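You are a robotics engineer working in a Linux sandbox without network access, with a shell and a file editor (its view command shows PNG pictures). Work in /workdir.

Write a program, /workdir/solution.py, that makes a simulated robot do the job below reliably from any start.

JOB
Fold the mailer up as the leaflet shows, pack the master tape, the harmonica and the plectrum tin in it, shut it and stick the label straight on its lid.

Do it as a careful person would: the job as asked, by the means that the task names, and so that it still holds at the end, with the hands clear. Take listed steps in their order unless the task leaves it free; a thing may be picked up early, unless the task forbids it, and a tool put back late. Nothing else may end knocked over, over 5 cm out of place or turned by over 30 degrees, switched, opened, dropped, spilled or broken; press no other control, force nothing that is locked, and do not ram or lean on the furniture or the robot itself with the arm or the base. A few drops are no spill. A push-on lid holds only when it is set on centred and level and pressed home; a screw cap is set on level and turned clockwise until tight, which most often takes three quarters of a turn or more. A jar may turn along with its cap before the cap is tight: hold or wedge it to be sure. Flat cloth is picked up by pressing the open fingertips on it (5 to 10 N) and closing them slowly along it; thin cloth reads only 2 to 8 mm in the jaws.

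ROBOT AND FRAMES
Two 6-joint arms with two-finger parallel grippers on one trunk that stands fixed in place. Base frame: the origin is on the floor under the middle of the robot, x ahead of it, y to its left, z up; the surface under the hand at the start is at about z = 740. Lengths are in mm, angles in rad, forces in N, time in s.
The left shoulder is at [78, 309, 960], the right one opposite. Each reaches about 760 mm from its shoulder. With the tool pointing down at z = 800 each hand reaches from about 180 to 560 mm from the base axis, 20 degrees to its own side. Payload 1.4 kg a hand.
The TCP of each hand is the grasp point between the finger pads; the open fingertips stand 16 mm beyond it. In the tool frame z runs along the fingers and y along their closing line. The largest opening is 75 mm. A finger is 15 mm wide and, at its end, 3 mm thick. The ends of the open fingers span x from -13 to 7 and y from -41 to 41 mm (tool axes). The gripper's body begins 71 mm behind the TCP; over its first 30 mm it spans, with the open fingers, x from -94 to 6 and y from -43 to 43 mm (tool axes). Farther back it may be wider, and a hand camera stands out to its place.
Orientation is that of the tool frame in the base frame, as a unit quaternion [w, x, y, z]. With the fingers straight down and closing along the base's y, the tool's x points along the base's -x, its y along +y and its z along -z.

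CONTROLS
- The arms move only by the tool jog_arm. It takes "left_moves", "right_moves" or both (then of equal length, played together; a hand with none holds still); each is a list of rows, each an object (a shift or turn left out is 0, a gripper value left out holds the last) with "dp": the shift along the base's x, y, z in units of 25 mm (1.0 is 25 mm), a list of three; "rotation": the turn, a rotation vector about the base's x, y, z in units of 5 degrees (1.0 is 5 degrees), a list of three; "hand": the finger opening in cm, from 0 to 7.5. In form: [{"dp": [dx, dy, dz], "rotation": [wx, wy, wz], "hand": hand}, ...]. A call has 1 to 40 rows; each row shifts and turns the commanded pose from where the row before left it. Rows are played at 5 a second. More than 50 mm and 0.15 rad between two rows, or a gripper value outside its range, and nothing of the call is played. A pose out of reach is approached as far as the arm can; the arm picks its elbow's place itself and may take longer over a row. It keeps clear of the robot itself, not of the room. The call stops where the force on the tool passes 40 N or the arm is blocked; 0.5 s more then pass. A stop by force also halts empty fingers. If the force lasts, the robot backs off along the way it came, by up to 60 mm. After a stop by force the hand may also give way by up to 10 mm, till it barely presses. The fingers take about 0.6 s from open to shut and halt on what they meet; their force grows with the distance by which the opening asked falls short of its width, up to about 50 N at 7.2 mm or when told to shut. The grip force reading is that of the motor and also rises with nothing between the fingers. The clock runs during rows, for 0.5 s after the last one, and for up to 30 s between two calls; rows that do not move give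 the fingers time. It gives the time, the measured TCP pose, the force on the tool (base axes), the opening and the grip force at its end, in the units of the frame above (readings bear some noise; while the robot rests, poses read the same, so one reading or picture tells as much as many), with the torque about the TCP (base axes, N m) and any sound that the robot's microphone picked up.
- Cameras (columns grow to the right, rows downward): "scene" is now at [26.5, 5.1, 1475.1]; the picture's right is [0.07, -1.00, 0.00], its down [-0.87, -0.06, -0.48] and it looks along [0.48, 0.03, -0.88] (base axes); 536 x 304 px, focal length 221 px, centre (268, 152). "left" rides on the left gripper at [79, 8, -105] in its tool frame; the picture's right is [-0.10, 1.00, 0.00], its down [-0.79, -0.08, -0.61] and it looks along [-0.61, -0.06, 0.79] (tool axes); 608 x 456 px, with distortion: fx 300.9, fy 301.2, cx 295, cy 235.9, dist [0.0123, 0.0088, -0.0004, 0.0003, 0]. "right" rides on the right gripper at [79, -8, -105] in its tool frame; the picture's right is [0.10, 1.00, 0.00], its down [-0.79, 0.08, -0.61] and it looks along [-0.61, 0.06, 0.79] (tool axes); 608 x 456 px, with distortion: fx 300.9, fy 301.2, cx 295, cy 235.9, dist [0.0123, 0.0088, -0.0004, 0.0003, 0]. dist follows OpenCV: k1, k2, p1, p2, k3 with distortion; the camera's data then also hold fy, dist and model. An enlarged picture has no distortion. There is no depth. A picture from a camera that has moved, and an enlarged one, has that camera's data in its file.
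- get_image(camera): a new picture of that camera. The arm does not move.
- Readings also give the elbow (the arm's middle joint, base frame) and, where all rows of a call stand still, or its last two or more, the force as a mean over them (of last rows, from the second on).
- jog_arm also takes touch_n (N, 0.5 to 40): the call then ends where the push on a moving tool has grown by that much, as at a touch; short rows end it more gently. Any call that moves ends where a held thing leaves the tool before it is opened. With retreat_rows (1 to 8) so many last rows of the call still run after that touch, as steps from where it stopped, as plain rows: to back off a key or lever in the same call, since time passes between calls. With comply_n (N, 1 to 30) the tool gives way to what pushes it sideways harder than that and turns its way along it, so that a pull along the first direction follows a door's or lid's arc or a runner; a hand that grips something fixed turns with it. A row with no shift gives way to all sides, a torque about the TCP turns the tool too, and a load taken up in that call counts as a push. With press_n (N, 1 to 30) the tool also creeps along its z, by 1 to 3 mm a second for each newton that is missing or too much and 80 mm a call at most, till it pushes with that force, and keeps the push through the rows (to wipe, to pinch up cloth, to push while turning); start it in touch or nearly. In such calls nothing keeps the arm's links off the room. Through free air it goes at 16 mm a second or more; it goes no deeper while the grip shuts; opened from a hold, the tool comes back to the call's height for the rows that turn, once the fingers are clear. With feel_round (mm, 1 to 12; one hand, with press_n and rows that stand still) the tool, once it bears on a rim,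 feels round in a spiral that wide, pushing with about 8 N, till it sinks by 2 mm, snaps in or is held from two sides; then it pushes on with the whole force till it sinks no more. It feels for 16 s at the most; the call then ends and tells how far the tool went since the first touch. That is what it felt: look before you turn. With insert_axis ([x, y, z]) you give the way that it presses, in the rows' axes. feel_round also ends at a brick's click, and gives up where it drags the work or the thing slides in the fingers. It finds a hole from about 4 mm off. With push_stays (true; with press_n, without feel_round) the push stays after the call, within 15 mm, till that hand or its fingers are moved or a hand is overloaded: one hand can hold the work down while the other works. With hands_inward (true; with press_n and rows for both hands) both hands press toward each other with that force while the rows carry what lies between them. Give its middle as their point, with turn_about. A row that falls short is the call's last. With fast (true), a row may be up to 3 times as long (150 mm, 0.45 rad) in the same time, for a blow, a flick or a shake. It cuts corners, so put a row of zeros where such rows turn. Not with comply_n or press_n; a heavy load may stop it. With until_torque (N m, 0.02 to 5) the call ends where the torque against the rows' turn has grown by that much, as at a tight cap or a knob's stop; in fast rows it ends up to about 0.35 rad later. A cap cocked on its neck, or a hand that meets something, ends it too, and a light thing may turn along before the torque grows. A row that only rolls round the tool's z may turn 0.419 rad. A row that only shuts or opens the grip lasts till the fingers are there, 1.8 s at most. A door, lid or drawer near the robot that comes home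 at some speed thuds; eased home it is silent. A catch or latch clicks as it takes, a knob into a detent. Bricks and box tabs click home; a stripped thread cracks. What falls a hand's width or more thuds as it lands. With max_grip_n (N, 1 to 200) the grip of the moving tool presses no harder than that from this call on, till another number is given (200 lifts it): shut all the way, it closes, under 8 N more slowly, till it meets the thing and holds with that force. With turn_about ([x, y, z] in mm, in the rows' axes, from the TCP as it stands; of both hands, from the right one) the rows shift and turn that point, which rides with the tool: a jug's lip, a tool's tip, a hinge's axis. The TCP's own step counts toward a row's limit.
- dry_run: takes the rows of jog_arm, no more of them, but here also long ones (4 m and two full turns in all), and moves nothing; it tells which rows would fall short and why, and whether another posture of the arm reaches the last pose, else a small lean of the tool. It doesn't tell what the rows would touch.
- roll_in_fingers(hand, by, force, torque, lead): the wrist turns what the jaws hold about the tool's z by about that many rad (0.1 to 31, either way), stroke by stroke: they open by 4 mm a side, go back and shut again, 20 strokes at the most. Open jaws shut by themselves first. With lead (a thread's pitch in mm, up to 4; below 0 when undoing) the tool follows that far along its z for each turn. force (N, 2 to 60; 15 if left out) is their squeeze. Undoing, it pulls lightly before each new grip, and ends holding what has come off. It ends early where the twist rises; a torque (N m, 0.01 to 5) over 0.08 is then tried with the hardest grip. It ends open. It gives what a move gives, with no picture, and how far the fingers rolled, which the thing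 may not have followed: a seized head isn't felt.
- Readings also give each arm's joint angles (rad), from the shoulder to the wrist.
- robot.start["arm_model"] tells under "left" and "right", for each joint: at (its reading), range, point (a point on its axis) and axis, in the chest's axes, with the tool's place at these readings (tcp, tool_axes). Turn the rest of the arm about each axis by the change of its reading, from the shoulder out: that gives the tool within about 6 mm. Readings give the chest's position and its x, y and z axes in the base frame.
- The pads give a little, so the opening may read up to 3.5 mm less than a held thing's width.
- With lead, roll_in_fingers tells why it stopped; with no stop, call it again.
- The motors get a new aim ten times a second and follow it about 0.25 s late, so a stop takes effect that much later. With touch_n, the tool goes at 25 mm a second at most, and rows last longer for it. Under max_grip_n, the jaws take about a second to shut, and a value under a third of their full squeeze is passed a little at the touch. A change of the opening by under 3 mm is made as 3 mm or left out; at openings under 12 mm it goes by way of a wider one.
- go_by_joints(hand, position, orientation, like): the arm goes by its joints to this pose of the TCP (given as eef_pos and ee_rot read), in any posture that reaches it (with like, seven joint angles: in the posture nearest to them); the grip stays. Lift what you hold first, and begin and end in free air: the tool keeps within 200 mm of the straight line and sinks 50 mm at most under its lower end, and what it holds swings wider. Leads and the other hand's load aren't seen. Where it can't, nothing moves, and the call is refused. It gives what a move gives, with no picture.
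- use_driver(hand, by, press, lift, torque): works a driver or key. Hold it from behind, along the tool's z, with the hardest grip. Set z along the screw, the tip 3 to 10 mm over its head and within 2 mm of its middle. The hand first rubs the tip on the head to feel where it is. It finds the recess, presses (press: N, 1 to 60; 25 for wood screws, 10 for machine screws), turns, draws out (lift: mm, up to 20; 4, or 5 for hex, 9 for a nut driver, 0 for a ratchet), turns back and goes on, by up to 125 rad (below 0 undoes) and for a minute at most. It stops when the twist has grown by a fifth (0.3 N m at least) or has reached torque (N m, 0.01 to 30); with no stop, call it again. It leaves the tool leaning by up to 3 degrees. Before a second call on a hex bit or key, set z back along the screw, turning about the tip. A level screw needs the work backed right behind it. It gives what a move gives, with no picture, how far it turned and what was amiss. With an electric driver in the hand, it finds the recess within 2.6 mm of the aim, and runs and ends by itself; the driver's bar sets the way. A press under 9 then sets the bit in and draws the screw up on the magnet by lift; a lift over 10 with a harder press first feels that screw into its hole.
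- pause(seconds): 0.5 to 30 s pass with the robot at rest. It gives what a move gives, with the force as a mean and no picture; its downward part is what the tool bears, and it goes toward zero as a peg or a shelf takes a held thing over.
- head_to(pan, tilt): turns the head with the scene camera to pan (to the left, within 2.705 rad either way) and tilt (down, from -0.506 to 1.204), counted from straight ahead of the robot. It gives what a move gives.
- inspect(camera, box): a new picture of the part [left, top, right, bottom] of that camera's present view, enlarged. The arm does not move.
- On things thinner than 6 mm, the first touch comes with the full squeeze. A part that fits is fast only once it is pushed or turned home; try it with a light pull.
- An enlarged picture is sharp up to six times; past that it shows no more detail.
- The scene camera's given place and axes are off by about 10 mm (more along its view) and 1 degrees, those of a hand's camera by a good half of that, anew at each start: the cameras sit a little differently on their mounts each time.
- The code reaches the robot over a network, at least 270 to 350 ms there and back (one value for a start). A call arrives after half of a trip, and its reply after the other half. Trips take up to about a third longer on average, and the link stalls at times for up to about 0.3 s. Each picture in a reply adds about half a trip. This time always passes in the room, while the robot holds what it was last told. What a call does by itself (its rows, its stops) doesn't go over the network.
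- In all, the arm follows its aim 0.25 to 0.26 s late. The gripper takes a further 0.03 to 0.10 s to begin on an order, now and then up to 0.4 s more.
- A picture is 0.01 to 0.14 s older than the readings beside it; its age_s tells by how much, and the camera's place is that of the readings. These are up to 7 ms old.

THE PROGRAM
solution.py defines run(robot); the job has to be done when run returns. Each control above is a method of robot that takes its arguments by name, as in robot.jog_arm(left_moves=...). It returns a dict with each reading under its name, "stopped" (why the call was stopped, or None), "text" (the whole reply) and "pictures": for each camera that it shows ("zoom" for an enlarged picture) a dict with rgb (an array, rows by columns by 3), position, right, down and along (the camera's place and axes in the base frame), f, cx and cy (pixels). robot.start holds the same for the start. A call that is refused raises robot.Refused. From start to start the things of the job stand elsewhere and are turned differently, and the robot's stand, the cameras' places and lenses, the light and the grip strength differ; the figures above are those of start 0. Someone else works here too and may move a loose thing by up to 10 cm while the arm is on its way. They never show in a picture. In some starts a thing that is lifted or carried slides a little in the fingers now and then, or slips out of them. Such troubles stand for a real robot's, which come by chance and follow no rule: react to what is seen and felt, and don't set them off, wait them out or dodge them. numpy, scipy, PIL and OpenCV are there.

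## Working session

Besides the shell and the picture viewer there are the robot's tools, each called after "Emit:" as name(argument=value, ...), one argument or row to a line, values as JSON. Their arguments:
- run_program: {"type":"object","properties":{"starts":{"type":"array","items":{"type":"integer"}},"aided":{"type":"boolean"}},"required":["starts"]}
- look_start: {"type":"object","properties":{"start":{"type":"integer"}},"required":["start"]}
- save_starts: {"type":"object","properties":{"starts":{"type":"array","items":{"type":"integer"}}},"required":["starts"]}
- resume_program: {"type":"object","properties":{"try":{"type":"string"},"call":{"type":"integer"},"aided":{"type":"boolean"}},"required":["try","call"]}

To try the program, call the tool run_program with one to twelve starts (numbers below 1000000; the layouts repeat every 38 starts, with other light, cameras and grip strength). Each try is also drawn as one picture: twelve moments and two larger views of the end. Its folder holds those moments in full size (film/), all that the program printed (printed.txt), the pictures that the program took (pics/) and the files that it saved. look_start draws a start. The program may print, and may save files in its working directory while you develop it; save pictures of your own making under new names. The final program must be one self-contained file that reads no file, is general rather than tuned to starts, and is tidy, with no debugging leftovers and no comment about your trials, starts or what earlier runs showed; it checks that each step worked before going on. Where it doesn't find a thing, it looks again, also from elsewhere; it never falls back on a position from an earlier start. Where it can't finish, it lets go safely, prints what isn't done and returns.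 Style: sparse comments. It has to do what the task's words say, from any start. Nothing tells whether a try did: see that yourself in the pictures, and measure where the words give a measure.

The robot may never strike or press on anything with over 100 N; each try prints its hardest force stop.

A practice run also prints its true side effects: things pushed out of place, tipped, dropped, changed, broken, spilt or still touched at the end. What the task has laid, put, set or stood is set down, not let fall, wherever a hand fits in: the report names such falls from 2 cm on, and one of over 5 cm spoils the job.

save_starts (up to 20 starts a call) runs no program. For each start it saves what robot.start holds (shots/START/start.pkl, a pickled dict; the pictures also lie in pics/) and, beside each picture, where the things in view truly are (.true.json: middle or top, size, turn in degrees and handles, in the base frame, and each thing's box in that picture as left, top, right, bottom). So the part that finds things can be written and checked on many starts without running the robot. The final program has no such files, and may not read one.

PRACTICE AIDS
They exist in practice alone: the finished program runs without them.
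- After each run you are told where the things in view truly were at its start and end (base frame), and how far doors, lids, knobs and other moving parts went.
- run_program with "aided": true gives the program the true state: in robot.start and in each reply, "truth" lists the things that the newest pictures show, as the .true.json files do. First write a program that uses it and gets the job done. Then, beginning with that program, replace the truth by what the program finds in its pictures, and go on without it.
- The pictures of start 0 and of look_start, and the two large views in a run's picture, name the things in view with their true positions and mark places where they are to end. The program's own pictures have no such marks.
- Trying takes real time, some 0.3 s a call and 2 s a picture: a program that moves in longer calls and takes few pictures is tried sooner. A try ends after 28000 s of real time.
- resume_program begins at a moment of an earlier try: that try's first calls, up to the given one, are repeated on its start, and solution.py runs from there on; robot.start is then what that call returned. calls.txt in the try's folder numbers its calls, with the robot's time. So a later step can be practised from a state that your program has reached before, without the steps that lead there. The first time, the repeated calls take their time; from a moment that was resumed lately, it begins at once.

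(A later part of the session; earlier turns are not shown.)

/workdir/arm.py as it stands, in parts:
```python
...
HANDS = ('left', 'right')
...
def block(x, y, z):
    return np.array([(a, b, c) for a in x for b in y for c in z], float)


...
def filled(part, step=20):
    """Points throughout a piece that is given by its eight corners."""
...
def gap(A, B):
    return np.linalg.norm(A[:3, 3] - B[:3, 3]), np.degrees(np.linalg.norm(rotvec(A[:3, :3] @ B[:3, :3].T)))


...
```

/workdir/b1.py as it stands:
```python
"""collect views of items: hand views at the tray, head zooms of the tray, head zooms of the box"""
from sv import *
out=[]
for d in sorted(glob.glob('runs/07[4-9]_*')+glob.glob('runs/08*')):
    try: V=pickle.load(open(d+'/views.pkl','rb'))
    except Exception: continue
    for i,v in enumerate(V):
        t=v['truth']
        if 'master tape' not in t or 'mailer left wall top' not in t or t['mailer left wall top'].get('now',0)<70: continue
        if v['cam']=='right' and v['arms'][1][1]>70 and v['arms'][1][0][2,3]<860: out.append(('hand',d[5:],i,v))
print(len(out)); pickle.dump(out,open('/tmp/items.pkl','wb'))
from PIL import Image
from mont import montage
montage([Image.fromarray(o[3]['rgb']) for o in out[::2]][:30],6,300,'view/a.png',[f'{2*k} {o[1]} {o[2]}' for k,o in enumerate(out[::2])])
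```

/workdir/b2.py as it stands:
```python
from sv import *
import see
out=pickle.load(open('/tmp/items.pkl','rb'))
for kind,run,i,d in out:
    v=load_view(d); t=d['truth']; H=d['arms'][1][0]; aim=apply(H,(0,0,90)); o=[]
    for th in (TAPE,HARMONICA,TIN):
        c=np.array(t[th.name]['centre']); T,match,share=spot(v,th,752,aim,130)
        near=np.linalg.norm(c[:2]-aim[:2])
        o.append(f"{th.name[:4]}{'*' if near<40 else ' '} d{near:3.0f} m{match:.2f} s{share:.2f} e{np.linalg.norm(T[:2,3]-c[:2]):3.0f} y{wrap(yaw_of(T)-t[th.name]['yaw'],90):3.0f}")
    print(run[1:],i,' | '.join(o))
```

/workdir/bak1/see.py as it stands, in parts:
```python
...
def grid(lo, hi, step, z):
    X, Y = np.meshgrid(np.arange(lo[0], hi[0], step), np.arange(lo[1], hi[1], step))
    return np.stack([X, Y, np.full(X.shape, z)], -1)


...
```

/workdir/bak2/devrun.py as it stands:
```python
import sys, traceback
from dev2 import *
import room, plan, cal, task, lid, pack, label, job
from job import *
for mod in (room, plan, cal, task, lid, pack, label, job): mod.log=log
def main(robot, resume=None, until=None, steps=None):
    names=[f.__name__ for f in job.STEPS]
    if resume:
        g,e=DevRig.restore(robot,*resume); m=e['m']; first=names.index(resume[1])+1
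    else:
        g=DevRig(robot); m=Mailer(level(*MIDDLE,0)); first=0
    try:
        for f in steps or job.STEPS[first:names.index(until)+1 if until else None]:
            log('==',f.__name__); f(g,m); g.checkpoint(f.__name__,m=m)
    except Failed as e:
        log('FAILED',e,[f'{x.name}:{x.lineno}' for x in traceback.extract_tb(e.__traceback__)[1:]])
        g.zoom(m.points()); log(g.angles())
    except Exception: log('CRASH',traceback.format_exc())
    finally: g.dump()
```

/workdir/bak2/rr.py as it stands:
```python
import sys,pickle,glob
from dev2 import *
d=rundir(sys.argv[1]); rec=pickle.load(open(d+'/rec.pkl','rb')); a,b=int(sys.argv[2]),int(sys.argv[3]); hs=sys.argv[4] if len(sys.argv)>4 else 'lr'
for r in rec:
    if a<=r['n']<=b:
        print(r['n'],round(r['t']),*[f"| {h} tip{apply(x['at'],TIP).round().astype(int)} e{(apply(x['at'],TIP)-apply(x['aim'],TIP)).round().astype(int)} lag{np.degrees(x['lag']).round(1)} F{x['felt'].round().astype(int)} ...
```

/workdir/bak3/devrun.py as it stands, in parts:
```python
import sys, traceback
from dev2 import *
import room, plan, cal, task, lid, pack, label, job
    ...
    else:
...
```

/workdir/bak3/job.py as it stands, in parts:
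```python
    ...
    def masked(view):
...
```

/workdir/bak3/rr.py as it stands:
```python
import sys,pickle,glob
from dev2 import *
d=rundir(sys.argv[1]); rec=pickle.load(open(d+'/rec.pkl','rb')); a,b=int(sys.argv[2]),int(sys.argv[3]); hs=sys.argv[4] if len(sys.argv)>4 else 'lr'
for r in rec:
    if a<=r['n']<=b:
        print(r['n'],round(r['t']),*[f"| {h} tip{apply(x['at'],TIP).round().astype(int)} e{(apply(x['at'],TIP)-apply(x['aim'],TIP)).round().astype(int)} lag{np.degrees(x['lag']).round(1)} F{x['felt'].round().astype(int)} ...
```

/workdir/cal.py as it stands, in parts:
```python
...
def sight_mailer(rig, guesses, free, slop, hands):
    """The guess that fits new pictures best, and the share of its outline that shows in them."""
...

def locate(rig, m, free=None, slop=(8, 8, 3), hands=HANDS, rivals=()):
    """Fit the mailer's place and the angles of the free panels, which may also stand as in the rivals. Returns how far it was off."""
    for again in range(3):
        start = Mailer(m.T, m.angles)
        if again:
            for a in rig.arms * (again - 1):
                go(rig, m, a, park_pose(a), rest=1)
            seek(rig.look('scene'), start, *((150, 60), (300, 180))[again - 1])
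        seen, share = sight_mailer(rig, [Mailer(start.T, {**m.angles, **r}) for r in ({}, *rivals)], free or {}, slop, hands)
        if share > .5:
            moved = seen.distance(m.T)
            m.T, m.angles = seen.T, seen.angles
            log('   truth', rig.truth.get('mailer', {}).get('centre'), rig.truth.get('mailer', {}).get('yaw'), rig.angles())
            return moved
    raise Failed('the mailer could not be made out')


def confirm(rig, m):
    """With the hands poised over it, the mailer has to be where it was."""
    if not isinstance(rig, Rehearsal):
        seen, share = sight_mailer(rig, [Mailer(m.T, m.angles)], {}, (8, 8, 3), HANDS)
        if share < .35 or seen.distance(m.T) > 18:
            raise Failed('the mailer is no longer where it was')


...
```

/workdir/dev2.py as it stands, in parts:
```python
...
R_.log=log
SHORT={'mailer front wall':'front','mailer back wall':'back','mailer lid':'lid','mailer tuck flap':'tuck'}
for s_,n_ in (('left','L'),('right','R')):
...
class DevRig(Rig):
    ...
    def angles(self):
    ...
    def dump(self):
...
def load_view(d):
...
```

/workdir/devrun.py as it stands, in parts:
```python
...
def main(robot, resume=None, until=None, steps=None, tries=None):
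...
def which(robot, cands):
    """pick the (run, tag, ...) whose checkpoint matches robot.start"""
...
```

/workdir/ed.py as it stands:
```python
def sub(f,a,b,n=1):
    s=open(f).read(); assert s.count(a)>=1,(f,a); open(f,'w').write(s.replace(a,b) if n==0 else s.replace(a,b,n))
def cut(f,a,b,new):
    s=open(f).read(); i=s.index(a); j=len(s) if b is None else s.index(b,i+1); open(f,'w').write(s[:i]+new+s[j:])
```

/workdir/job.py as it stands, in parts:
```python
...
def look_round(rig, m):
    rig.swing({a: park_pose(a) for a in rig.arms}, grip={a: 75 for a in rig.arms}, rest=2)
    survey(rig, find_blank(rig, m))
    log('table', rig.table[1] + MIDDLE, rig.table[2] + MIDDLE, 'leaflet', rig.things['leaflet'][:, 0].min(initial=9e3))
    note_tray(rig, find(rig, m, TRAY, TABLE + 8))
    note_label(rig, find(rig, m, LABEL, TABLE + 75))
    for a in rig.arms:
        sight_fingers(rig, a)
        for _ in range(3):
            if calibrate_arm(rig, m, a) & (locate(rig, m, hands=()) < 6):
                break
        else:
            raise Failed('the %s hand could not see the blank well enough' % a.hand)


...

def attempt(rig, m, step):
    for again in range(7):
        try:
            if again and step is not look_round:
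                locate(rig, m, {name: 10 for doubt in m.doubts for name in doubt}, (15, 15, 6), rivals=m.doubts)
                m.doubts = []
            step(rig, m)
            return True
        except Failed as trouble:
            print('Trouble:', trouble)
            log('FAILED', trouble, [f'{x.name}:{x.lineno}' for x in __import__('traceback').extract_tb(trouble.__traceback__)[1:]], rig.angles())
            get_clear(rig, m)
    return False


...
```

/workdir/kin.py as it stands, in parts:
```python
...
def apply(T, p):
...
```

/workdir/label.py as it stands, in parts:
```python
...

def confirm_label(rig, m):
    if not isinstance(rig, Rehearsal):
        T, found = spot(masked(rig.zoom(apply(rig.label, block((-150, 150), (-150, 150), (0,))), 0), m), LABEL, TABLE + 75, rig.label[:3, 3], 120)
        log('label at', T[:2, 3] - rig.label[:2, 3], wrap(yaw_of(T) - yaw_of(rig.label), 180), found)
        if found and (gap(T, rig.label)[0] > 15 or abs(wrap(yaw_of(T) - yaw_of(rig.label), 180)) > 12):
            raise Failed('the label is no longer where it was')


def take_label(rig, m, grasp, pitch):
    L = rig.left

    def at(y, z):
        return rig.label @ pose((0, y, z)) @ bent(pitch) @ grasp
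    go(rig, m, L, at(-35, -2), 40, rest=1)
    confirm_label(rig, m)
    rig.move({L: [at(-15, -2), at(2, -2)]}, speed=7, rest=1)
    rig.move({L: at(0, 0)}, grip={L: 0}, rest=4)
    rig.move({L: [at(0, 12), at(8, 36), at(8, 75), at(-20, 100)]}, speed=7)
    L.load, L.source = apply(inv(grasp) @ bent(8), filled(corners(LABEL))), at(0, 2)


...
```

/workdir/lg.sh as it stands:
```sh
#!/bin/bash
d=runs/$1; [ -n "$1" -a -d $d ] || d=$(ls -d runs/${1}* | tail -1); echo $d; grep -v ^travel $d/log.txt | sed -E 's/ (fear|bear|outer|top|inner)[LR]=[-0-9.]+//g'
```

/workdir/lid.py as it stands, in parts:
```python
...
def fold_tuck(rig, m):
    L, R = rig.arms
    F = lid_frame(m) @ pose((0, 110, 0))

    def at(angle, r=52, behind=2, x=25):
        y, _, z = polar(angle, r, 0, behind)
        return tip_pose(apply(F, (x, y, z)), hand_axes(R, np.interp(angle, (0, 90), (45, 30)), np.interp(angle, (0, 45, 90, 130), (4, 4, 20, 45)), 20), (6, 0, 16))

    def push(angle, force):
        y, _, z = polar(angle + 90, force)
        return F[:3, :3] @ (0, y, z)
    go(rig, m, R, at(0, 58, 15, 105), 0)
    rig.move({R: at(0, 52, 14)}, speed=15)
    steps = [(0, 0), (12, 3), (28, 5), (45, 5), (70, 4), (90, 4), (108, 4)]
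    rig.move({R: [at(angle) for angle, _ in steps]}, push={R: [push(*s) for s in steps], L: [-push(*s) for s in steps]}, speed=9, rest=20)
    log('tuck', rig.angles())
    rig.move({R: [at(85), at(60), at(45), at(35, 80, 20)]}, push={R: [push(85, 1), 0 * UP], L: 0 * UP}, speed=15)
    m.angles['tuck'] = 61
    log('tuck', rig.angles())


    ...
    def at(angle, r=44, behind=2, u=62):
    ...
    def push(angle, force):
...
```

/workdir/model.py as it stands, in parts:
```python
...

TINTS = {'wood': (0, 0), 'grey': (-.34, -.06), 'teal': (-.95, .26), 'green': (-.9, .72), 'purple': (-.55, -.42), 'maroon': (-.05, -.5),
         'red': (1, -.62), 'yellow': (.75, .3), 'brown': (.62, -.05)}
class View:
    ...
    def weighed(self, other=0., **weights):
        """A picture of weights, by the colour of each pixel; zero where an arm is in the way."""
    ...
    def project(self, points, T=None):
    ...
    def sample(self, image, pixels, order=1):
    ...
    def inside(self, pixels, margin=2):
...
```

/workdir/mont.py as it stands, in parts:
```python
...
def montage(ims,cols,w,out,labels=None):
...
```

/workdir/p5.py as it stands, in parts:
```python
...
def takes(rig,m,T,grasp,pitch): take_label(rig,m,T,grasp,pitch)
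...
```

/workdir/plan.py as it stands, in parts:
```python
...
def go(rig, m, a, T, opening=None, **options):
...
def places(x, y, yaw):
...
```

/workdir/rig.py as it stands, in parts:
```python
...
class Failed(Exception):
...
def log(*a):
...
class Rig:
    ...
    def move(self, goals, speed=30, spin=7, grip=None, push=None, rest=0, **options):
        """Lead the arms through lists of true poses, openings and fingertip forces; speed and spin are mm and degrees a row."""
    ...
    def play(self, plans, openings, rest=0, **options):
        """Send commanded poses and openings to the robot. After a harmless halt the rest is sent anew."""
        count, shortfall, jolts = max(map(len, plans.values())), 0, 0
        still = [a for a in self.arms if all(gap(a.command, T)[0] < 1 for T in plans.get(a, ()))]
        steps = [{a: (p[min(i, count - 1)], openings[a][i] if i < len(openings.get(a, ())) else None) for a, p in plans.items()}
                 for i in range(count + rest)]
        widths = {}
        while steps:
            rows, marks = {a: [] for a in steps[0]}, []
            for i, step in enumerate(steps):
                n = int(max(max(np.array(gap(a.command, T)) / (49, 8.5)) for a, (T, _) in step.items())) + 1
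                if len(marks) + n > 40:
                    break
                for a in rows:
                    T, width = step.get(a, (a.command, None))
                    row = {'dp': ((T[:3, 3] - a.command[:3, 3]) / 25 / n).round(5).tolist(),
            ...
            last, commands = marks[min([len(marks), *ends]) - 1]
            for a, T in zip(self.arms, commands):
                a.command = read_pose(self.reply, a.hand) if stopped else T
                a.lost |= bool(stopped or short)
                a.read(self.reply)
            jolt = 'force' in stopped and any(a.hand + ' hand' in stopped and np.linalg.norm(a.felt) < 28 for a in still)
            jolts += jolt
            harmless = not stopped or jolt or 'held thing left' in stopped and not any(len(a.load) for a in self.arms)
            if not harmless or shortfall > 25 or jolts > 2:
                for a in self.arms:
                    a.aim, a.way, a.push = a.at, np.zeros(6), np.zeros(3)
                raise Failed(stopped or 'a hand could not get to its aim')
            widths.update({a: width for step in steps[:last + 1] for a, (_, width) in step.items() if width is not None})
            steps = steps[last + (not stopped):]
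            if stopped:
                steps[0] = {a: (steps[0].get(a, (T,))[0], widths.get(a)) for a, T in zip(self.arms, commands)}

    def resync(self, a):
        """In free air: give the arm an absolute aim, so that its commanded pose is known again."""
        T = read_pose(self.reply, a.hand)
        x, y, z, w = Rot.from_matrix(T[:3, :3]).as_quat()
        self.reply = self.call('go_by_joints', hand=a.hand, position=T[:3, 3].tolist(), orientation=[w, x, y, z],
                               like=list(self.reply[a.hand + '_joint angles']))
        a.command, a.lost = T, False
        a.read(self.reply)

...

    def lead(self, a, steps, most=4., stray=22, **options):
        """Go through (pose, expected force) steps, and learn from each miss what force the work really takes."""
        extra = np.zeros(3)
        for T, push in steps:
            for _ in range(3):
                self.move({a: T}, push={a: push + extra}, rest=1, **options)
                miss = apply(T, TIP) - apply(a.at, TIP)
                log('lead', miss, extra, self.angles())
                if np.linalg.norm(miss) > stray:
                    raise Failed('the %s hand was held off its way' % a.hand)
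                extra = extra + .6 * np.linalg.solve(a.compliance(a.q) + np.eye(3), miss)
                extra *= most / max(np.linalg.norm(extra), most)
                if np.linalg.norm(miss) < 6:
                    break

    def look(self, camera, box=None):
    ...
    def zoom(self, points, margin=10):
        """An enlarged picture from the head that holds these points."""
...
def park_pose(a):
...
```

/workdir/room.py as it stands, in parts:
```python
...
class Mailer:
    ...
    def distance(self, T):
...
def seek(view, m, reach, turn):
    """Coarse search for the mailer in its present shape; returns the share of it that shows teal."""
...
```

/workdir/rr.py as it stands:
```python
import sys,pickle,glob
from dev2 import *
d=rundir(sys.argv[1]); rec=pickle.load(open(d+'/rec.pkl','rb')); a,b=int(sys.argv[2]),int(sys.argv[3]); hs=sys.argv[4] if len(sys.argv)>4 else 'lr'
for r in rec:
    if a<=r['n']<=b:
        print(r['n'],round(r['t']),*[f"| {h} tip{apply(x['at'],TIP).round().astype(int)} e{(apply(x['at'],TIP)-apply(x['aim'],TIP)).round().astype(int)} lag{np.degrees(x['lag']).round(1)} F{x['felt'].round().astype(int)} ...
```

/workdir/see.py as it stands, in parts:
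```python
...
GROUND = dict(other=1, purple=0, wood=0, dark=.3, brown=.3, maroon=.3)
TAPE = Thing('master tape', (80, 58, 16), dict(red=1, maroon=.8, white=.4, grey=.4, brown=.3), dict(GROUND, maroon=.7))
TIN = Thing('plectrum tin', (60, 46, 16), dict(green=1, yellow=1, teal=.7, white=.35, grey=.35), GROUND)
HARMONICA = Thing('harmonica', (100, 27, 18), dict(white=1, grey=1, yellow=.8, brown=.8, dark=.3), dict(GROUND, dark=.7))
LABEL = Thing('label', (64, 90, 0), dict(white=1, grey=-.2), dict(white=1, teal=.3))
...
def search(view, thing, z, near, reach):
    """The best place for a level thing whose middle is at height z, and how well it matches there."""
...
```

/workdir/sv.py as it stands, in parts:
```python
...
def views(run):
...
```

```bash
cd /workdir && cat > w6.py <<'E'
import pickle,sys,glob
from dev2 import *
from PIL import Image
from see import *
from mont import montage
ims=[];labs=[];keep=[]
for d in sorted(glob.glob('runs/081_*')):
    V=pickle.load(open(d+'/views.pkl','rb'))
    hs=[v for v in V if v['cam']=='scene' and v['f'][0]>900 and 'plectrum tin' in v['truth'] and v['truth']['plectrum tin']['centre'][2]>770 and v['arms'][1][0][2,3]>980 and v['arms'][1][0][1,3]<-380]
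    if not hs: continue
    v=max(hs[:3],key=lambda v:v['f'][0]); ims.append(Image.fromarray(v['rgb'])); labs.append(d[-7:]); keep.append(v)
montage(ims,4,400,'view/a.png',labs)
pickle.dump(keep,open('/tmp/tin.pkl','wb'))
E
python3 w6.py; for s in 77 81 82 83 84 86 89 91 92 93 95 96; do grep -A4 '== left' runs/081_start$s/log.txt | grep -m1 '^locate' | awk '{print $(NF-1), $NF, $(NF-1)/$NF}'; done | tr '\n' '|'
```

```text
184 287 0.641115|142 288 0.493056|191 287 0.665505|220 299 0.735786|192 294 0.653061|199 290 0.686207|176 285 0.617544|153 283 0.540636|183 284 0.644366|197 289 0.681661|196 289 0.678201|209 286 0.730769|
```

View /workdir/view/a.png

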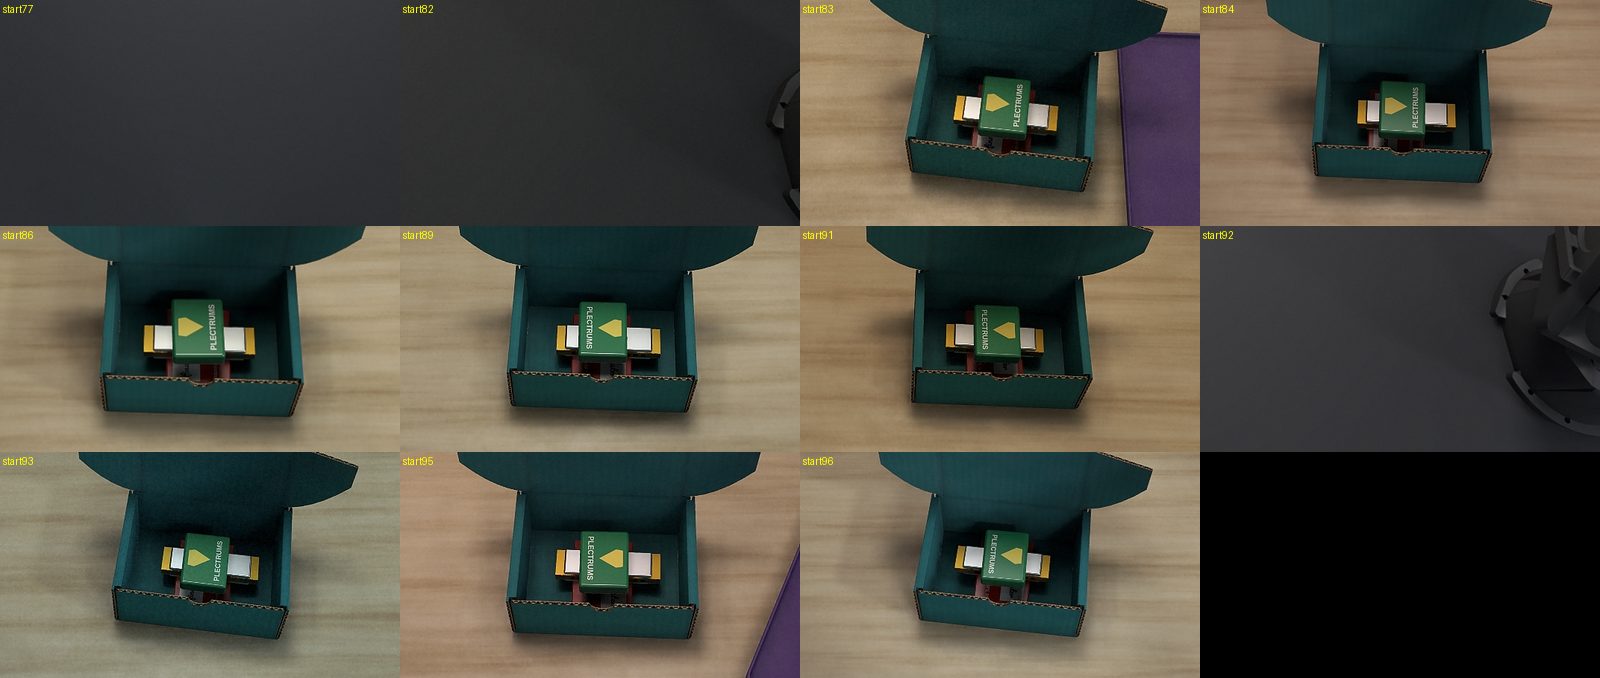

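```bash
cd /workdir && cat > w7.py <<'E'
import pickle,sys,glob
from dev2 import *
from see import *
np.set_printoptions(precision=2)
data=[]
for d in sorted(glob.glob('runs/08[01]_*')):
    V=pickle.load(open(d+'/views.pkl','rb'))
    seen=set()
    for i,v in enumerate(V):
        t=v['truth']
        if v['cam']!='scene' or not 900<v['f'][0]<2500 or 'plectrum tin' not in t or 'mailer left wall top' not in t or t['mailer left wall top'].get('now',0)<70 or t.get('mailer lid',{}).get('now',0)>20: continue
        w=load_view(v); c=np.array(t['mailer']['centre'])
        uv=w.project(c+(0,0,35))
        if np.linalg.norm(uv-np.array(w.size)/2)>60 or v['arms'][1][0][2,3]<980: continue
        state=tuple(t[n]['centre'][2]>750 and np.linalg.norm(np.subtract(t[n]['centre'][:2],c[:2]))<70 for n in ('master tape','harmonica','plectrum tin'))
        if state in seen: continue
        seen.add(state); data.append((d[5:],state,v))
pickle.dump(data,open('/tmp/inside.pkl','wb'))
for d,state,v in data:
    if state[2]:
        w=load_view(v); t=w.tint-w.wood; c=np.array(v['truth']['plectrum tin']['centre'])
        uv=w.project(grid(c[:2]-30,c[:2]+30,1,c[2]+8)).reshape(-1,2).round().astype(int); x=t[uv[:,1],uv[:,0]]
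        g=x[(x[:,1]>.15)&(x[:,0]<-.3)]; gb=g[:,1]+g[:,0]/2; g=g[gb>np.percentile(gb,60)]
        y=t[w.teal]; 
        print(d,w.wood,'tin',np.median(g,0),'gb %.2f'%np.median(g[:,1]+g[:,0]/2),'teal',np.median(y,0),'gb',np.percentile(y[:,1]+y[:,0]/2,[50,85]))
print(len(data))
E
timeout 300 python3 w7.py
```

```text
080_start50 [0.3  0.01 5.17] tin [-0.89  0.65 -1.27] gb 0.20 teal [-1.1   0.3  -1.37] gb [-0.24 -0.22]
080_start59 [0.47 0.06 4.89] tin [-0.78  0.61 -0.91] gb 0.22 teal [-1.05  0.29 -1.16] gb [-0.24 -0.21]
080_start63 [0.28 0.07 5.08] tin [-0.89  0.64 -1.31] gb 0.19 teal [-1.09  0.3  -1.35] gb [-0.24 -0.22]
080_start66 [0.36 0.06 5.08] tin [-0.66  0.5  -0.8 ] gb 0.17 teal [-1.06  0.3  -1.29] gb [-0.23 -0.18]
080_start68 [0.19 0.09 4.65] tin [-0.8   0.55 -0.59] gb 0.16 teal [-1.15  0.3  -0.92] gb [-0.27 -0.24]
080_start9 [0.27 0.06 5.03] tin [-0.72  0.57 -0.9 ] gb 0.21 teal [-1.08  0.31 -1.28] gb [-0.23 -0.19]
081_start77 [0.25 0.04 5.17] tin [-0.64  0.47 -1.11] gb 0.15 teal [-1.07  0.33 -1.55] gb [-0.22 -0.17]
081_start82 [0.37 0.07 5.01] tin [-0.67  0.5  -0.91] gb 0.17 teal [-1.07  0.31 -1.4 ] gb [-0.23 -0.18]
081_start83 [0.41 0.05 5.01] tin [-0.67  0.5  -0.91] gb 0.17 teal [-1.1   0.3  -1.37] gb [-0.25 -0.2 ]
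081_start84 [0.4  0.02 4.93] tin [-0.72  0.53 -1.1 ] gb 0.16 teal [-1.09  0.29 -1.31] gb [-0.25 -0.22]
081_start86 [0.33 0.06 5.02] tin [-0.68  0.52 -0.95] gb 0.18 teal [-1.06  0.29 -1.34] gb [-0.23 -0.2 ]
081_start89 [0.31 0.06 5.03] tin [-0.7   0.53 -0.83] gb 0.18 teal [-1.09  0.32 -1.42] gb [-0.23 -0.17]
081_start91 [0.46 0.06 5.  ] tin [-0.74  0.58 -1.24] gb 0.21 teal [-1.09  0.31 -1.58] gb [-0.24 -0.19]
081_start92 [0.33 0.04 5.19] tin [-0.6   0.46 -0.97] gb 0.16 teal [-1.03  0.32 -1.63] gb [-0.21 -0.15]
081_start93 [0.2  0.07 5.05] tin [-0.69  0.52 -0.91] gb 0.18 teal [-1.08  0.32 -1.46] gb [-0.23 -0.17]
081_start95 [0.37 0.01 5.05] tin [-0.68  0.53 -0.8 ] gb 0.19 teal [-1.08  0.31 -1.26] gb [-0.23 -0.19]
081_start96 [0.28 0.04 5.08] tin [-0.79  0.58 -1.13] gb 0.19 teal [-1.04  0.29 -1.18] gb [-0.23 -0.2 ]
78
```

```bash
cd /workdir && python3 - <<'E'
from ed import *
sub('model.py',"'teal': (-.95, .26), 'green': (-.9, .72)","'teal': (-1, .28), 'green': (-.74, .56)")
E
cat > w8.py <<'E'
import pickle
from dev2 import *
from see import *
data=pickle.load(open('/tmp/inside.pkl','rb')); out={}
for d,state,v in data:
    w=load_view(v); c=np.array(v['truth']['mailer']['centre']); h=0
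    for k,thing in enumerate((TAPE,HARMONICA,TIN)):
        T,match=search(w, thing._replace(inside=dict(thing.inside, teal=-.5), ring=thing.inside if thing is HARMONICA else {}), TABLE+h+thing.size[2]/2, c, 45); h+=thing.size[2]
        out.setdefault((thing.name,tuple(map(int,state))),[]).append(match)
for k in sorted(out): print(k,len(out[k]),'%.2f %.2f %.2f'%(min(out[k]),np.median(out[k]),max(out[k])))
E
timeout 500 python3 w8.py; timeout 200 python3 b1.py >/dev/null; sed -i 's/T,match,share=spot(v,th,752,aim,130)/T,match=search(v,th,752,aim,130); T,share=fit_block(v,th,lambda x: T@level(*x,0),(15,15,15))/' b2.py; timeout 300 python3 b2.py | awk -F'|' '{for(i=1;i<=NF;i++) if ($i ~ /\*/) print $i}' | sed -E 's/.*(mast|harm|plec)\*/\1/' | sed -E 's/ d *[0-9]+ m/ /; s/ s/ /' | awk '{k=$1; v=$2+$3/2; n[k]++; if(v<.9) print; }END{for(k in n) print k,n[k]}'
```

```text
('harmonica', (0, 0, 0)) 21 -0.41 -0.38 -0.35
('harmonica', (1, 0, 0)) 20 0.34 0.41 0.45
('harmonica', (1, 1, 0)) 20 0.69 0.75 0.81
('harmonica', (1, 1, 1)) 17 0.33 0.37 0.58
('master tape', (0, 0, 0)) 21 -0.48 -0.46 -0.41
('master tape', (1, 0, 0)) 20 0.41 0.48 0.56
('master tape', (1, 1, 0)) 20 0.27 0.31 0.40
('master tape', (1, 1, 1)) 17 -0.20 -0.15 -0.04
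('plectrum tin', (0, 0, 0)) 21 -0.47 -0.46 -0.41
('plectrum tin', (1, 0, 0)) 20 -0.07 -0.06 -0.02
('plectrum tin', (1, 1, 0)) 20 0.12 0.14 0.17
('plectrum tin', (1, 1, 1)) 17 0.59 0.85 0.90
plec 0.41 0.97 e 10 y  1
plec 0.42 0.93 e  9 y  1
plec 0.42 0.90 e 10 y  1
plec 0.42 0.90 e 10 y  1
mast 0.00 0.00 e185 y-34 
mast 0.00 0.00 e186 y-33 
mast 0.00 0.00 e188 y-33 
mast 0.00 0.00 e188 y-33 
mast 0.00 0.00 e188 y-33 
plec 0.00 0.00 e 19 y  4
plec 0.00 0.00 e 83 y 28
plec 0.00 0.00 e 27 y 28
plec 0.00 0.00 e 30 y-26
plec 0.00 0.00 e105 y-14
plec 0.00 0.00 e167 y-27
plec 0.00 0.00 e145 y 21
plec 0.00 0.00 e154 y 27
plec 0.00 0.00 e155 y 27
plec 0.00 0.00 e109 y 15
plec 0.34 0.78 e  6 y  1
plec 0.36 0.85 e  7 y  1
plec 0.31 0.65 e  6 y  0
plec 0.33 0.80 e  7 y  1
plec 0.35 0.90 e  7 y  1
plec 0.34 1.00 e  6 y  0
mast 0.67 0.28 e 24 y  0 
plec 0.37 0.98 e 10 y  0
plec 0.37 1.00 e  9 y -1
plec 0.36 0.87 e 12 y  0
plec 0.36 0.92 e 10 y  1
plec 42
harm 28
mast 46
```

```bash
cd /workdir && grep -n -A14 '== flaps' runs/081_start95/log.txt | sed -E 's/ (fear|bear|outer|top|inner)[LR]=[-0-9.]+//g'| cut -c1-200; for s in 83 84 86 89 91 93 96; do grep -A14 '== flaps' runs/081_start$s/log.txt | grep -m4 '^locate\|pinch\|^tuck\|truth' | sed -E 's/ (fear|bear|outer|top|inner)[LR]=[-0-9.]+//g; s/ sd .*//; s/moved.*//; s/truth \[.*\] -?[0-9.]+//; s/ (wing[LR]|front)=[-0-9.]+//g' | tr '\n' '|'; echo; done; grep -n 'CHECKPOINT \(front\|tray\)' runs/081_start9[35]/log.txt
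```

```text
302:== flaps
303-travel left (0, 0, 0, 1) 35 2 0 [65, 65]
304-  TIGHT 356 hands 498 joint margins [35.1  2.6]
305-travel right (0, 0, 0, 1) 35 2 344 [65, 65]
306-locate [389.6 -14.5] -92.6 {'lid': 2} moved [0.8 0.3 0.2] sd [1.1 1.3 0.2 0.3] 1079 1255
307-   truth [398.0, -16.0, 741.0] -93.0 @398,-16,0,-93
308-travel left (0, 0, 0, 1) 35 2 537 [65, 26]
309-locate [391.1 -14.5] -92.5 {} moved [-0.1  1.6  0.1] sd [1.1 1.2 0.2] 882 1284
310-lid pinch 2.3 @399,-20,0,-93 back=89.5 front=89.4 wingL=1.3 lid=0.7 tuck=-0.9
311-travel right (0, 0, 0, 1) 35 2 667 [65, 35]
312-tuck @396,-24,1,-96 back=90.8 wingL=3.2 lid=2.1 tuck=40.0
313-tuck @392,-26,1,-94 back=90.7 front=89.4 wingL=2.2 lid=-0.3 tuck=23.0
314-travel right (0, 0, 10, 1) 35 32 398 [65, 38]
315-wing @396,-23,1,-92 back=90.1 wingL=1.1 lid=-0.7 wingR=172.0 tuck=22.9
316-wing @397,-22,1,-92 back=90.1 wingL=1.2 wingR=100.8 tuck=22.9
locate [402.2 -36.3] -97.25 {'lid': 3} |    @408,-39,0,-98 lid=-0.3 tuck=-0.9|locate [403.2 -36.2] -97.55 {} |lid pinch 2.0 @411,-41,1,-98 back=89.7 lid=1.1 tuck=-0.8|
locate [405.5 -55.1] -92.12 {'lid': 2} |    @410,-38,0,-92 tuck=-0.9|locate [405.7 -54.6] -92.32 {} |lid pinch 2.2 @411,-41,0,-92 back=89.7 lid=1.1 tuck=-0.9|
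locate [400.  -54.1] -91.8 {'lid': 2} |    @409,-67,0,-92 tuck=-0.6|locate [401.4 -53.9] -92.14 {} |lid pinch 2.1 @411,-68,0,-92 back=89.7 lid=1.5 tuck=-0.6|
locate [418.8 -34.8] -92.43 {'lid': 2} |    @428,-44,0,-92|locate [419.8 -34.5] -92.83 {} |lid pinch 2.4 @433,-49,0,-92 back=89.6 lid=1.3 tuck=-0.9|
locate [421.4 -98.8] -91.9 {'lid': 3} |    @420,-93,0,-91 lid=0.5 tuck=-0.6|locate [420.5 -98.6] -91.88 {} |lid pinch 2.3 @424,-96,0,-91 back=89.4 lid=2.3 tuck=-0.6|
locate [400.8 -56.3] -97.05 {'lid': 2} |    @416,-50,0,-98 lid=-0.6 tuck=-0.9|locate [401.6 -56.3] -97.61 {} |lid pinch 2.3 @422,-53,0,-98 back=89.5 lid=1.3 tuck=-0.9|
locate [399.9 -16. ] -96.81 {'lid': 3} |    @403,-21,0,-96|locate [400.4 -15.6] -96.74 {} |lid pinch 2.0 @403,-21,0,-96 back=89.7 lid=0.6 tuck=-0.9|
runs/081_start93/log.txt:129:CHECKPOINT front call 167 t 379.6
runs/081_start93/log.txt:292:CHECKPOINT tray call 391 t 899.9
runs/081_start95/log.txt:147:CHECKPOINT front call 185 t 438.2
runs/081_start95/log.txt:301:CHECKPOINT tray call 355 t 832.3
```

```bash
cd /workdir && python3 rr.py 081_start95 362 370; echo; grep -h '^tuck' runs/08[01]_*/log.txt | sed -E 's/ (fear|bear|outer|top|inner|wing)[LR]=[-0-9.]+//g; s/ front=[-0-9.]+//' | paste - - | cut -c1-150; echo; python3 rr.py 081_start93 188 200
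```

```text
365 849 | l tip[452  40 860] e[1 2 1] lag[ 0.6  1.2  1.  -1.7  0.7  1.2] F[0 3 3] p[0 0 0] | r tip[ 292 -257  940] e[2 3 0] lag[-0.6 -0.5  0.7  0.2 -1.6 -1.7] F[ 1 -1  0] p[0 0 0]
366 851 | l tip[452  40 860] e[2 2 0] lag[ 0.6  1.2  0.9 -1.   0.7  0.6] F[0 2 4] p[0 0 0] | r tip[ 293 -257  940] e[3 3 0] lag[-0.6 -0.5  0.6  0.3 -1.5 -1.8] F[ 1 -1  1] p[0 0 0]
367 854 | l tip[452  39 860] e[2 2 0] lag[ 0.5  1.2  0.9 -0.9  0.7  0.5] F[0 0 3] p[0 0 0] | r tip[ 463 -118  983] e[0 4 1] lag[-0.   1.4 -0.8  1.   0.7  1.2] F[-5  0 -2] p[0 0 0]
368 856 | l tip[452  39 860] e[2 2 0] lag[ 0.5  1.2  0.9 -0.9  0.7  0.5] F[0 2 5] p[0 0 0] | r tip[467 -39 977] e[1 3 2] lag[ 0.2  0.5  0.2 -1.5  0.8  0.7] F[-5 -1 -2] p[0 0 0]
369 864 | l tip[448  32 860] e[-2 -6  1] lag[ 0.   0.1  0.3 -0.6 -4.2  2.7] F[-2  1  0] p[-1  0  4] | r tip[434 -40 937] e[33 -1 27] lag[ 1.   0.2  2.9  5.4 -1.1  0.4] F[5 0 5] p[ 1  0 -4]
370 867 | l tip[446  33 860] e[-4 -5  0] lag[-0.8  0.2  0.6 -0.9  2.   1.1] F[-1 -2  1] p[0 0 0] | r tip[ 424  -38 1001] e[1 2 1] lag[-0.6  0.9 -0.3  0.6 -1.2 -0.6] F[-5 -1 -1] p[0 0 0]

tuck @416,-38,0,-99 back=89.6 lid=2.5 tuck=109.1	tuck @417,-38,1,-99 back=89.8 lid=2.0 tuck=62.3
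tuck @423,-73,1,-91 back=89.8 lid=3.1 tuck=109.8	tuck @423,-73,1,-91 back=90.1 lid=2.1 tuck=62.8
tuck @376,-65,1,-92 back=90.7 lid=3.0 tuck=39.3	tuck @373,-63,1,-89 back=90.4 lid=-0.2 tuck=19.8
tuck @392,-66,2,-89 back=90.4 lid=4.9 tuck=107.8	tuck @387,-66,1,-88 back=90.6 lid=4.3 tuck=61.6
tuck @421,1,1,-93 back=89.7 lid=2.5 tuck=109.1	tuck @421,0,1,-92 back=89.7 lid=1.7 tuck=62.3
tuck @393,-29,0,-93 back=89.9 lid=3.2 tuck=102.9	tuck @390,-27,0,-92 back=90.2 lid=0.4 tuck=58.6
tuck @413,-82,1,-93 back=89.7 lid=2.3 tuck=108.5	tuck @412,-82,0,-92 back=89.7 lid=1.4 tuck=61.9
tuck @411,-40,1,-99 back=89.9 lid=2.0 tuck=105.0	tuck @411,-40,1,-98 back=90.0 lid=1.3 tuck=59.8
tuck @413,-41,1,-93 back=89.7 lid=2.6 tuck=106.7	tuck @413,-41,1,-92 back=89.8 lid=1.5 tuck=60.9
tuck @412,-68,1,-93 back=89.9 lid=2.7 tuck=107.6	tuck @412,-68,1,-92 back=90.0 lid=1.9 tuck=61.4
tuck @430,-51,0,-94 back=90.2 lid=2.6 tuck=109.8	tuck @430,-51,0,-93 back=90.3 lid=1.3 tuck=62.7
tuck @424,-96,1,-92 back=90.2 lid=2.8 tuck=110.4	tuck @424,-96,1,-91 back=90.2 lid=1.8 tuck=63.1
tuck @421,-56,0,-99 back=89.9 lid=2.3 tuck=107.4	tuck @421,-56,1,-99 back=90.1 lid=1.9 tuck=61.3
tuck @396,-24,1,-96 back=90.8 lid=2.1 tuck=40.0	tuck @392,-26,1,-94 back=90.7 lid=-0.3 tuck=23.0
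tuck @407,-28,2,-92 back=90.3 lid=3.1 tuck=112.9	tuck @403,-28,1,-92 back=90.4 lid=3.5 tuck=64.5
tuck @405,-27,0,-97 back=90.2 lid=2.3 tuck=103.7	tuck @406,-26,1,-96 back=90.3 lid=0.9 tuck=59.1

188 424 | l tip[371  23 788] e[ 3 -1  1] lag[ 0.2  0.9 -0.3 -1.1  0.3  0.3] F[-2  1  1] p[0 0 0] | r tip[ 290 -259  940] e[0 1 0] lag[-0.6 -0.6  0.6  1.  -1.   0.3] F[1 0 0] p[0 0 0]
189 426 | l tip[371  26 785] e[-1  2 -3] lag[-0.6  4.4  1.9  6.6  4.1 -0.6] F[-2  0 13] p[  0   0 -16] | r tip[ 290 -259  940] e[0 1 0] lag[-0.6 -0.5  0.5  1.1 -1.   0.2] F[1 1 1] p[0 0 0]
190 429 | l tip[371  26 785] e[-1  2 -3] lag[-0.6  4.3  2.1  6.3  4.2 -0.5] F[-1  0 12] p[  0   0 -16] | r tip[ 336 -171  782] e[-1 -1 -1] lag[ 0.4  0.7  1.  -2.  -1.2  1.8] F[ 0 -1  1] p[0 0 0]
191 431 | l tip[371  26 785] e[-1  2 -3] lag[-0.5  4.3  2.1  6.3  4.3 -0.4] F[-1 -1 13] p[  0   0 -16] | r tip[ 346 -124  757] e[ 1  0 -1] lag[ 0.4  0.7 -0.8 -0.1  0.8  0.7] F[-2 -1  2] p[0 0 0]
192 439 | l tip[371  26 785] e[-1  2 -3] lag[-0.5  4.2  2.1  6.3  4.4 -0.6] F[-2 -1 13] p[  0   0 -16] | r tip[388 -52 758] e[-6  3  0] lag[ 0.6  0.9 -0.2  1.6 -1.7 -0.3] F[-1 -1  1] p[-2  1  0]
193 442 | l tip[371  26 785] e[-1  2 -3] lag[-0.5  4.2  2.1  6.3  4.4 -0.6] F[-2 -1 12] p[  0   0 -16] | r tip[ 407 -156  772] e[5 0 0] lag[-0.4 -1.9 -0.1  1.2 -1.  -0.9] F[ 1  1 -2] p[0 0 0]
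194 444 | l tip[371  26 785] e[-1  2 -3] lag[-0.5  4.3  2.1  6.3  4.4 -0.6] F[-2 -3 12] p[  0   0 -16] | r tip[ 507 -176  785] e[0 0 1] lag[ 0.4  1.1 -0.8  0.6  1.3 -0.9] F[-4  1  1] p[0 0 0]
195 446 | l tip[371  26 785] e[-1  2 -3] lag[-0.5  4.2  2.1  6.3  4.4 -0.6] F[ 0  0 14] p[  0   0 -16] | r tip[ 507 -136  757] e[ 4 -5 -2] lag[ 0.8 -2.   1.2 -1.3  0.3  1.3] F[ 3 -1 -1] p[0 0 0]
196 454 | l tip[371  26 785] e[-1  2 -3] lag[-0.4  4.1  2.4  5.9  4.5 -0.3] F[-1 -1 13] p[  0   0 -16] | r tip[484 -62 764] e[ 8 -1  6] lag[ 0.5  0.8  0.5 -1.7  1.1  1.1] F[-1 -1  2] p[2 1 0]
197 457 | l tip[371  26 785] e[-1  2 -3] lag[-0.4  4.1  2.4  5.9  4.5 -0.3] F[-1  0 13] p[  0   0 -16] | r tip[ 455 -159  773] e[ 3  0 -1] lag[-0.4 -2.  -0.4  1.2 -1.2 -1.3] F[-2  0 -2] p[0 0 0]
198 459 | l tip[371  26 785] e[ 0  2 -3] lag[-0.4  4.2  2.2  6.2  4.5 -0.5] F[-1 -1 13] p[  0   0 -16] | r tip[ 519 -139  776] e[ 0  2 -2] lag[ 0.3  0.8 -0.6 -0.7  1.1 -0.8] F[-3  0  1] p[0 0 0]
199 465 | l tip[352  47 756] e[-19  24 -31] lag[-0.3  1.4  1.2  3.   1.6  0. ] F[ 0 -1  5] p[  0   0 -16] | r tip[481 -77 788] e[-4  7 -2] lag[ 0.1 -1.7  0.8  1.3 -0.9  0. ] F[ 2  0 -2] p[-2  0  0]
200 467 | l tip[352  47 756] e[-19  24 -31] lag[-0.3  1.4  1.2  3.   1.6  0.1] F[-1 -1  5] p[  0   0 -16] | r tip[506 -85 784] e[-1  0 -2] lag[-0.3  0.9 -0.6  0.4 -0.6 -0.4] F[-2  0  1] p[0 0 0]
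```

```bash
cd /workdir && grep -h '^held label\|^label \[' runs/081_start84/log.txt runs/081_start86/log.txt runs/081_start89/log.txt | tail -12 | sed -E "s/\{'name.*'centre': (\[[^]]*\]).*'yaw': ([-0-9.]+).*/\1 \2/" | cut -c1-200; python3 - <<'E'
import pickle,glob
from dev2 import *
big=[]
for d in sorted(glob.glob('runs/08[01]_*')):
    rec=pickle.load(open(d+'/rec.pkl','rb'))
    for p,q in zip(rec,rec[1:]):
        for k in (0,1):
            a,b=p['arms'][k],q['arms'][k]
            if gap(a['cmd'],b['cmd'])[0]<1:
                g=gap(a['at'],b['at'])[0]
                if g>6: big.append((round(g),d[5:],q['n'],'lr'[k]))
print(sorted(big)[::-1][:30])
E
```

```text
held label [-2.   0.7 -1.6] 0.27 1.0 [407.6 -78.4 863.5] -91.86 [415.0, -92.0, 862.0] -92.0
held label [-0.1 -1.7 -1.6] -0.02 1.0 [406.6 -78.5 865. ] -92.04 [415.0, -92.0, 862.0] -92.0
label [21.3  2.3 72. ] 179.21 True
label [-54.4  10.   72. ] -177.27 False
label [-54.4   9.8  72. ] -177.12 False
label [-54.3  10.   72. ] -177.16 False
label [-54.2   9.8  72. ] -177.07 False
label [-54.3   9.9  72. ] -177.11 False
label [-54.3   9.9  72. ] -177.11 False
held label [-0.1  1.3 -1.5] 0.54 1.0 [426.3 -62.1 863.1] -91.38 [436.0, -71.0, 862.0] -92.0
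held label [-0.7 -3.  -1.7] 0.22 0.98 [423.1 -61.8 864.6] -91.55 [435.0, -71.0, 860.0] -92.0
label [15.2  4.2 72. ] -179.92 True
[(39, '081_start93', 199, 'l'), (19, '080_start38', 241, 'l'), (17, '081_start86', 262, 'l'), (16, '080_start68', 271, 'l'), (15, '081_start93', 291, 'l'), (15, '080_start22', 262, 'l'), (14, '081_start92', 245, 'l'), (14, '081_start84', 286, 'l'), (14, '080_start50', 235, 'l'), (13, '081_start77', 231, 'l'), (13, '080_start66', 286, 'l'), (12, '080_start36', 262, 'l'), (11, '080_start49', 225, 'l'), (10, '081_start95', 271, 'l'), (10, '081_start86', 161, 'l'), (10, '081_start83', 248, 'l'), (10, '080_start63', 333, 'r'), (10, '080_start63', 250, 'l'), (10, '080_start63', 160, 'l'), (10, '080_start59', 254, 'l'), (9, '081_start92', 146, 'l'), (9, '081_start84', 184, 'l'), (9, '081_start77', 132, 'l'), (9, '080_start49', 129, 'l'), (9, '080_start38', 143, 'l'), (8, '081_start96', 132, 'l'), (8, '081_start95', 174, 'l'), (8, '081_start93', 156, 'l'), (8, '081_start89', 228, 'l'), (8, '081_start86', 256, 'l')]
```

```bash
cd /workdir && python3 rr.py 080_start38 239 242 l; python3 rr.py 081_start86 261 262 l;  python3 rr.py 080_start63 332 333 r; grep -h '^held label\|^label \[' runs/081_start84/log.txt | tail -3 | sed -E "s/\{'name.*'centre': (\[[^]]*\]).*'yaw': ([-0-9.]+).*/\1 \2/" | cut -c1-200; grep -A22 '== label' runs/081_start84/log.txt | grep 'locate\|truth\|plan' | cut -c1-130
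```

```text
239 570 | l tip[429   3 751] e[-14  -6  -3] lag[-0.6  3.6  0.1  5.6  1.2  0.5] F[ 2 -9 14] p[  0   0 -12]
240 571 | l tip[432   4 754] e[-11  -4  -5] lag[-0.8 -0.8 -3.6  3.2  3.   0.9] F[ 0 -6 -1] p[0 0 0]
241 573 | l tip[447  11 762] e[4 3 3] lag[ 0.8 -0.2 -3.5  4.5  3.1  0.5] F[ 1 -2 -1] p[0 0 0]
242 575 | l tip[391   7 852] e[ 3 -4  3] lag[ 1.3  0.5 -3.   6.6  3.1  0.7] F[ 1 -2  0] p[0 0 0]
261 651 | l tip[433 -78 756] e[-8 -3 -2] lag[-0.7 -0.2 -5.1  5.   2.5  1.2] F[-2 -2 -2] p[0 0 0]
262 652 | l tip[447 -68 758] e[6 7 0] lag[ 0.7 -0.1 -4.9  5.   2.5  0.6] F[ 0  0 -2] p[0 0 0]
332 803 | r tip[ 624 -409  760] e[ 9 -2 12] lag[-0.3  1.8  0.2 -0.4 -0.9 -0.5] F[1 0 1] p[0 0 0]
333 807 | r tip[ 621 -410  750] e[ 5 -2  2] lag[-0.2 -0.1  2.4 -1.6 -0.6 -0.3] F[-2  0  1] p[0 0 0]
held label [-4.6 -4.4 -1.6] -0.43 0.98 [411.2 -72.  867.7] -92.14 [416.0, -55.0, 865.0] -92.0
held label [-0.1  0.2 -1.5] -0.35 1.0 [411.5 -72.2 867.3] -92.48 [416.0, -56.0, 865.0] -92.0
label [ 8.1  0.1 72. ] 179.92 True
label plan [-0.3  1.   0. ] -0.97 (25, 25) 9.18
locate [405.  -59.2] -92.46 {} moved [-0.1  0.4  0.1] sd [1.3 1.5 0.3] 495 734
   truth [408.0, -42.0, 741.0] -92.0 @408,-42,0,-92 front=89.3 lid=91.3 bearR=89.5 fearR=90.0 innerR=99.9 wingR=98.8 outerR=89.7 t
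```

```bash
cd /workdir && python3 - <<'E'
from ed import *
sub('rig.py','''        widths = {}
        while steps:''','''        widths, places = {}, {a: a.at for a in self.arms if a not in plans}
        while steps:''')
sub('rig.py','''            if not harmless or shortfall > 25 or jolts > 2:
                for a in self.arms:
                    a.aim, a.way, a.push = a.at, np.zeros(6), np.zeros(3)
                raise Failed(stopped or 'a hand could not get to its aim')
''','''            if not harmless or jolts > 2:
                self.give_up(stopped)
            if shortfall > 25:
                self.give_up('a hand could not get to its aim')
            if any(gap(a.at, T)[0] > 20 for a, T in places.items()):
                self.give_up('the hand that held the mailer has slipped')
''')
sub('rig.py','''    def resync(self, a):''','''    def give_up(self, reason):
        for a in self.arms:
            a.aim, a.way, a.push = a.at, np.zeros(6), np.zeros(3)
        raise Failed(reason)

    def resync(self, a):''')
sub('rig.py','''    def lead(self, a, steps, most=4., stray=22, **options):
        """Go through (pose, expected force) steps, and learn from each miss what force the work really takes."""''','''    def lead(self, a, steps, brace=None, most=4., stray=22, **options):
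        """Go through (pose, expected force) steps, and learn from each miss what force the work really takes. A bracing arm pushes back."""''')
sub('rig.py',"self.move({a: T}, push={a: push + extra}, rest=1, **options)","self.move({a: T}, push={a: push + extra, **({brace: -push - extra} if brace else {})}, rest=1, **options)")
sub('lid.py','''    steps = [(0, 0), (12, 3), (28, 5), (45, 5), (70, 4), (90, 4), (108, 4)]
    rig.move({R: [at(angle) for angle, _ in steps]}, push={R: [push(*s) for s in steps], L: [-push(*s) for s in steps]}, speed=9, rest=20)
''','''    steps = [(0, 0), (14, 3), (30, 5), (48, 5), (68, 4), (88, 4), (106, 4)]
    rig.lead(R, [(at(angle), push(angle, force)) for angle, force in steps], L, speed=9)
    rig.move({R: R.aim}, rest=15)
''')
cut('cal.py','def locate(','def confirm(','''def locate(rig, m, free=None, slop=(8, 8, 3), hands=HANDS, rivals=(), least=.5):
    """Fit the mailer's place and the angles of the free panels, which may also stand as in the rivals. Returns how far it was off."""
    for reach, turn in ((0, 0), (150, 60), (300, 180)):
        start = Mailer(m.T, m.angles)
        if reach:
            seek(rig.look('scene'), start, reach, turn)
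        seen, share = sight_mailer(rig, [Mailer(start.T, {**m.angles, **r}) for r in ({}, *rivals)], free or {}, slop, hands)
        if share > (.5 if reach else least):
            moved = seen.distance(m.T)
            m.T, m.angles = seen.T, seen.angles
            log('   truth', rig.truth.get('mailer', {}).get('centre'), rig.truth.get('mailer', {}).get('yaw'), rig.angles())
            return moved
    raise Failed('the mailer could not be made out')


''')
sub('job.py',"        locate(rig, m, hands=())\n        left_work","        locate(rig, m, hands=(), least=.3)\n        left_work")
sub('job.py','''def attempt(rig, m, step):
    for again in range(7):
        try:
            if again and step is not look_round:
                locate(rig, m, {name: 10 for doubt in m.doubts for name in doubt}, (15, 15, 6), rivals=m.doubts)
                m.doubts = []
''','''def look_again(rig, m, from_afar):
    for a in rig.arms * from_afar:
        go(rig, m, a, park_pose(a), rest=1)
    locate(rig, m, {name: 10 for doubt in m.doubts for name in doubt}, (15, 15, 6), rivals=m.doubts)
    m.doubts = []


def attempt(rig, m, step):
    for again in range(7):
        try:
            if again and step is not look_round:
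                look_again(rig, m, again % 2 == 0)
''')
cut('label.py','def confirm_label(','def take_label(','''def confirm_label(rig, m):
    if not isinstance(rig, Rehearsal):
        points = apply(rig.label, filled(block((-24, 24), (-37, 37), (0, 0)), 4))
        view = masked(rig.zoom(points), m)
        uv = view.project(points)
        white = view.sample(view.weighed(white=1), uv, 0)[view.sample(view.hidden, uv, 0) == 0]
        log('label shows', len(white) / len(uv), white.sum() / max(len(white), 1))
        if white.sum() < .6 * len(white) - .05 * len(uv):
            raise Failed('the label is no longer where it was')


''')
E
cat > solution.py <<'E'
import sys; sys.path.insert(0,'/workdir')
from devrun import *
def run(robot):
    r,tag,until=which(robot,[('081_start95','tray','flaps'),('080_start63','tray','flaps'),('081_start89','shut','label')])
    main(robot,resume=(r,tag),until=until)
E
grep -h 'CHECKPOINT \(tray\|shut\)' runs/081_start95/log.txt runs/080_start63/log.txt runs/081_start89/log.txt; timeout 100 python3 -c "import devrun; print('ok')"
```

```text
CHECKPOINT tray call 355 t 832.3
CHECKPOINT shut call 463 t 1058.0
CHECKPOINT tray call 351 t 845.4
CHECKPOINT shut call 463 t 1076.3
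CHECKPOINT tray call 409 t 961.7
CHECKPOINT shut call 491 t 1142.5
ok
```

```bash
cd /workdir && cat > solution.py <<'E'
import sys; sys.path.insert(0,'/workdir')
from devrun import *
def run(robot):
    main(robot)
E
```

```text
(no output)
```

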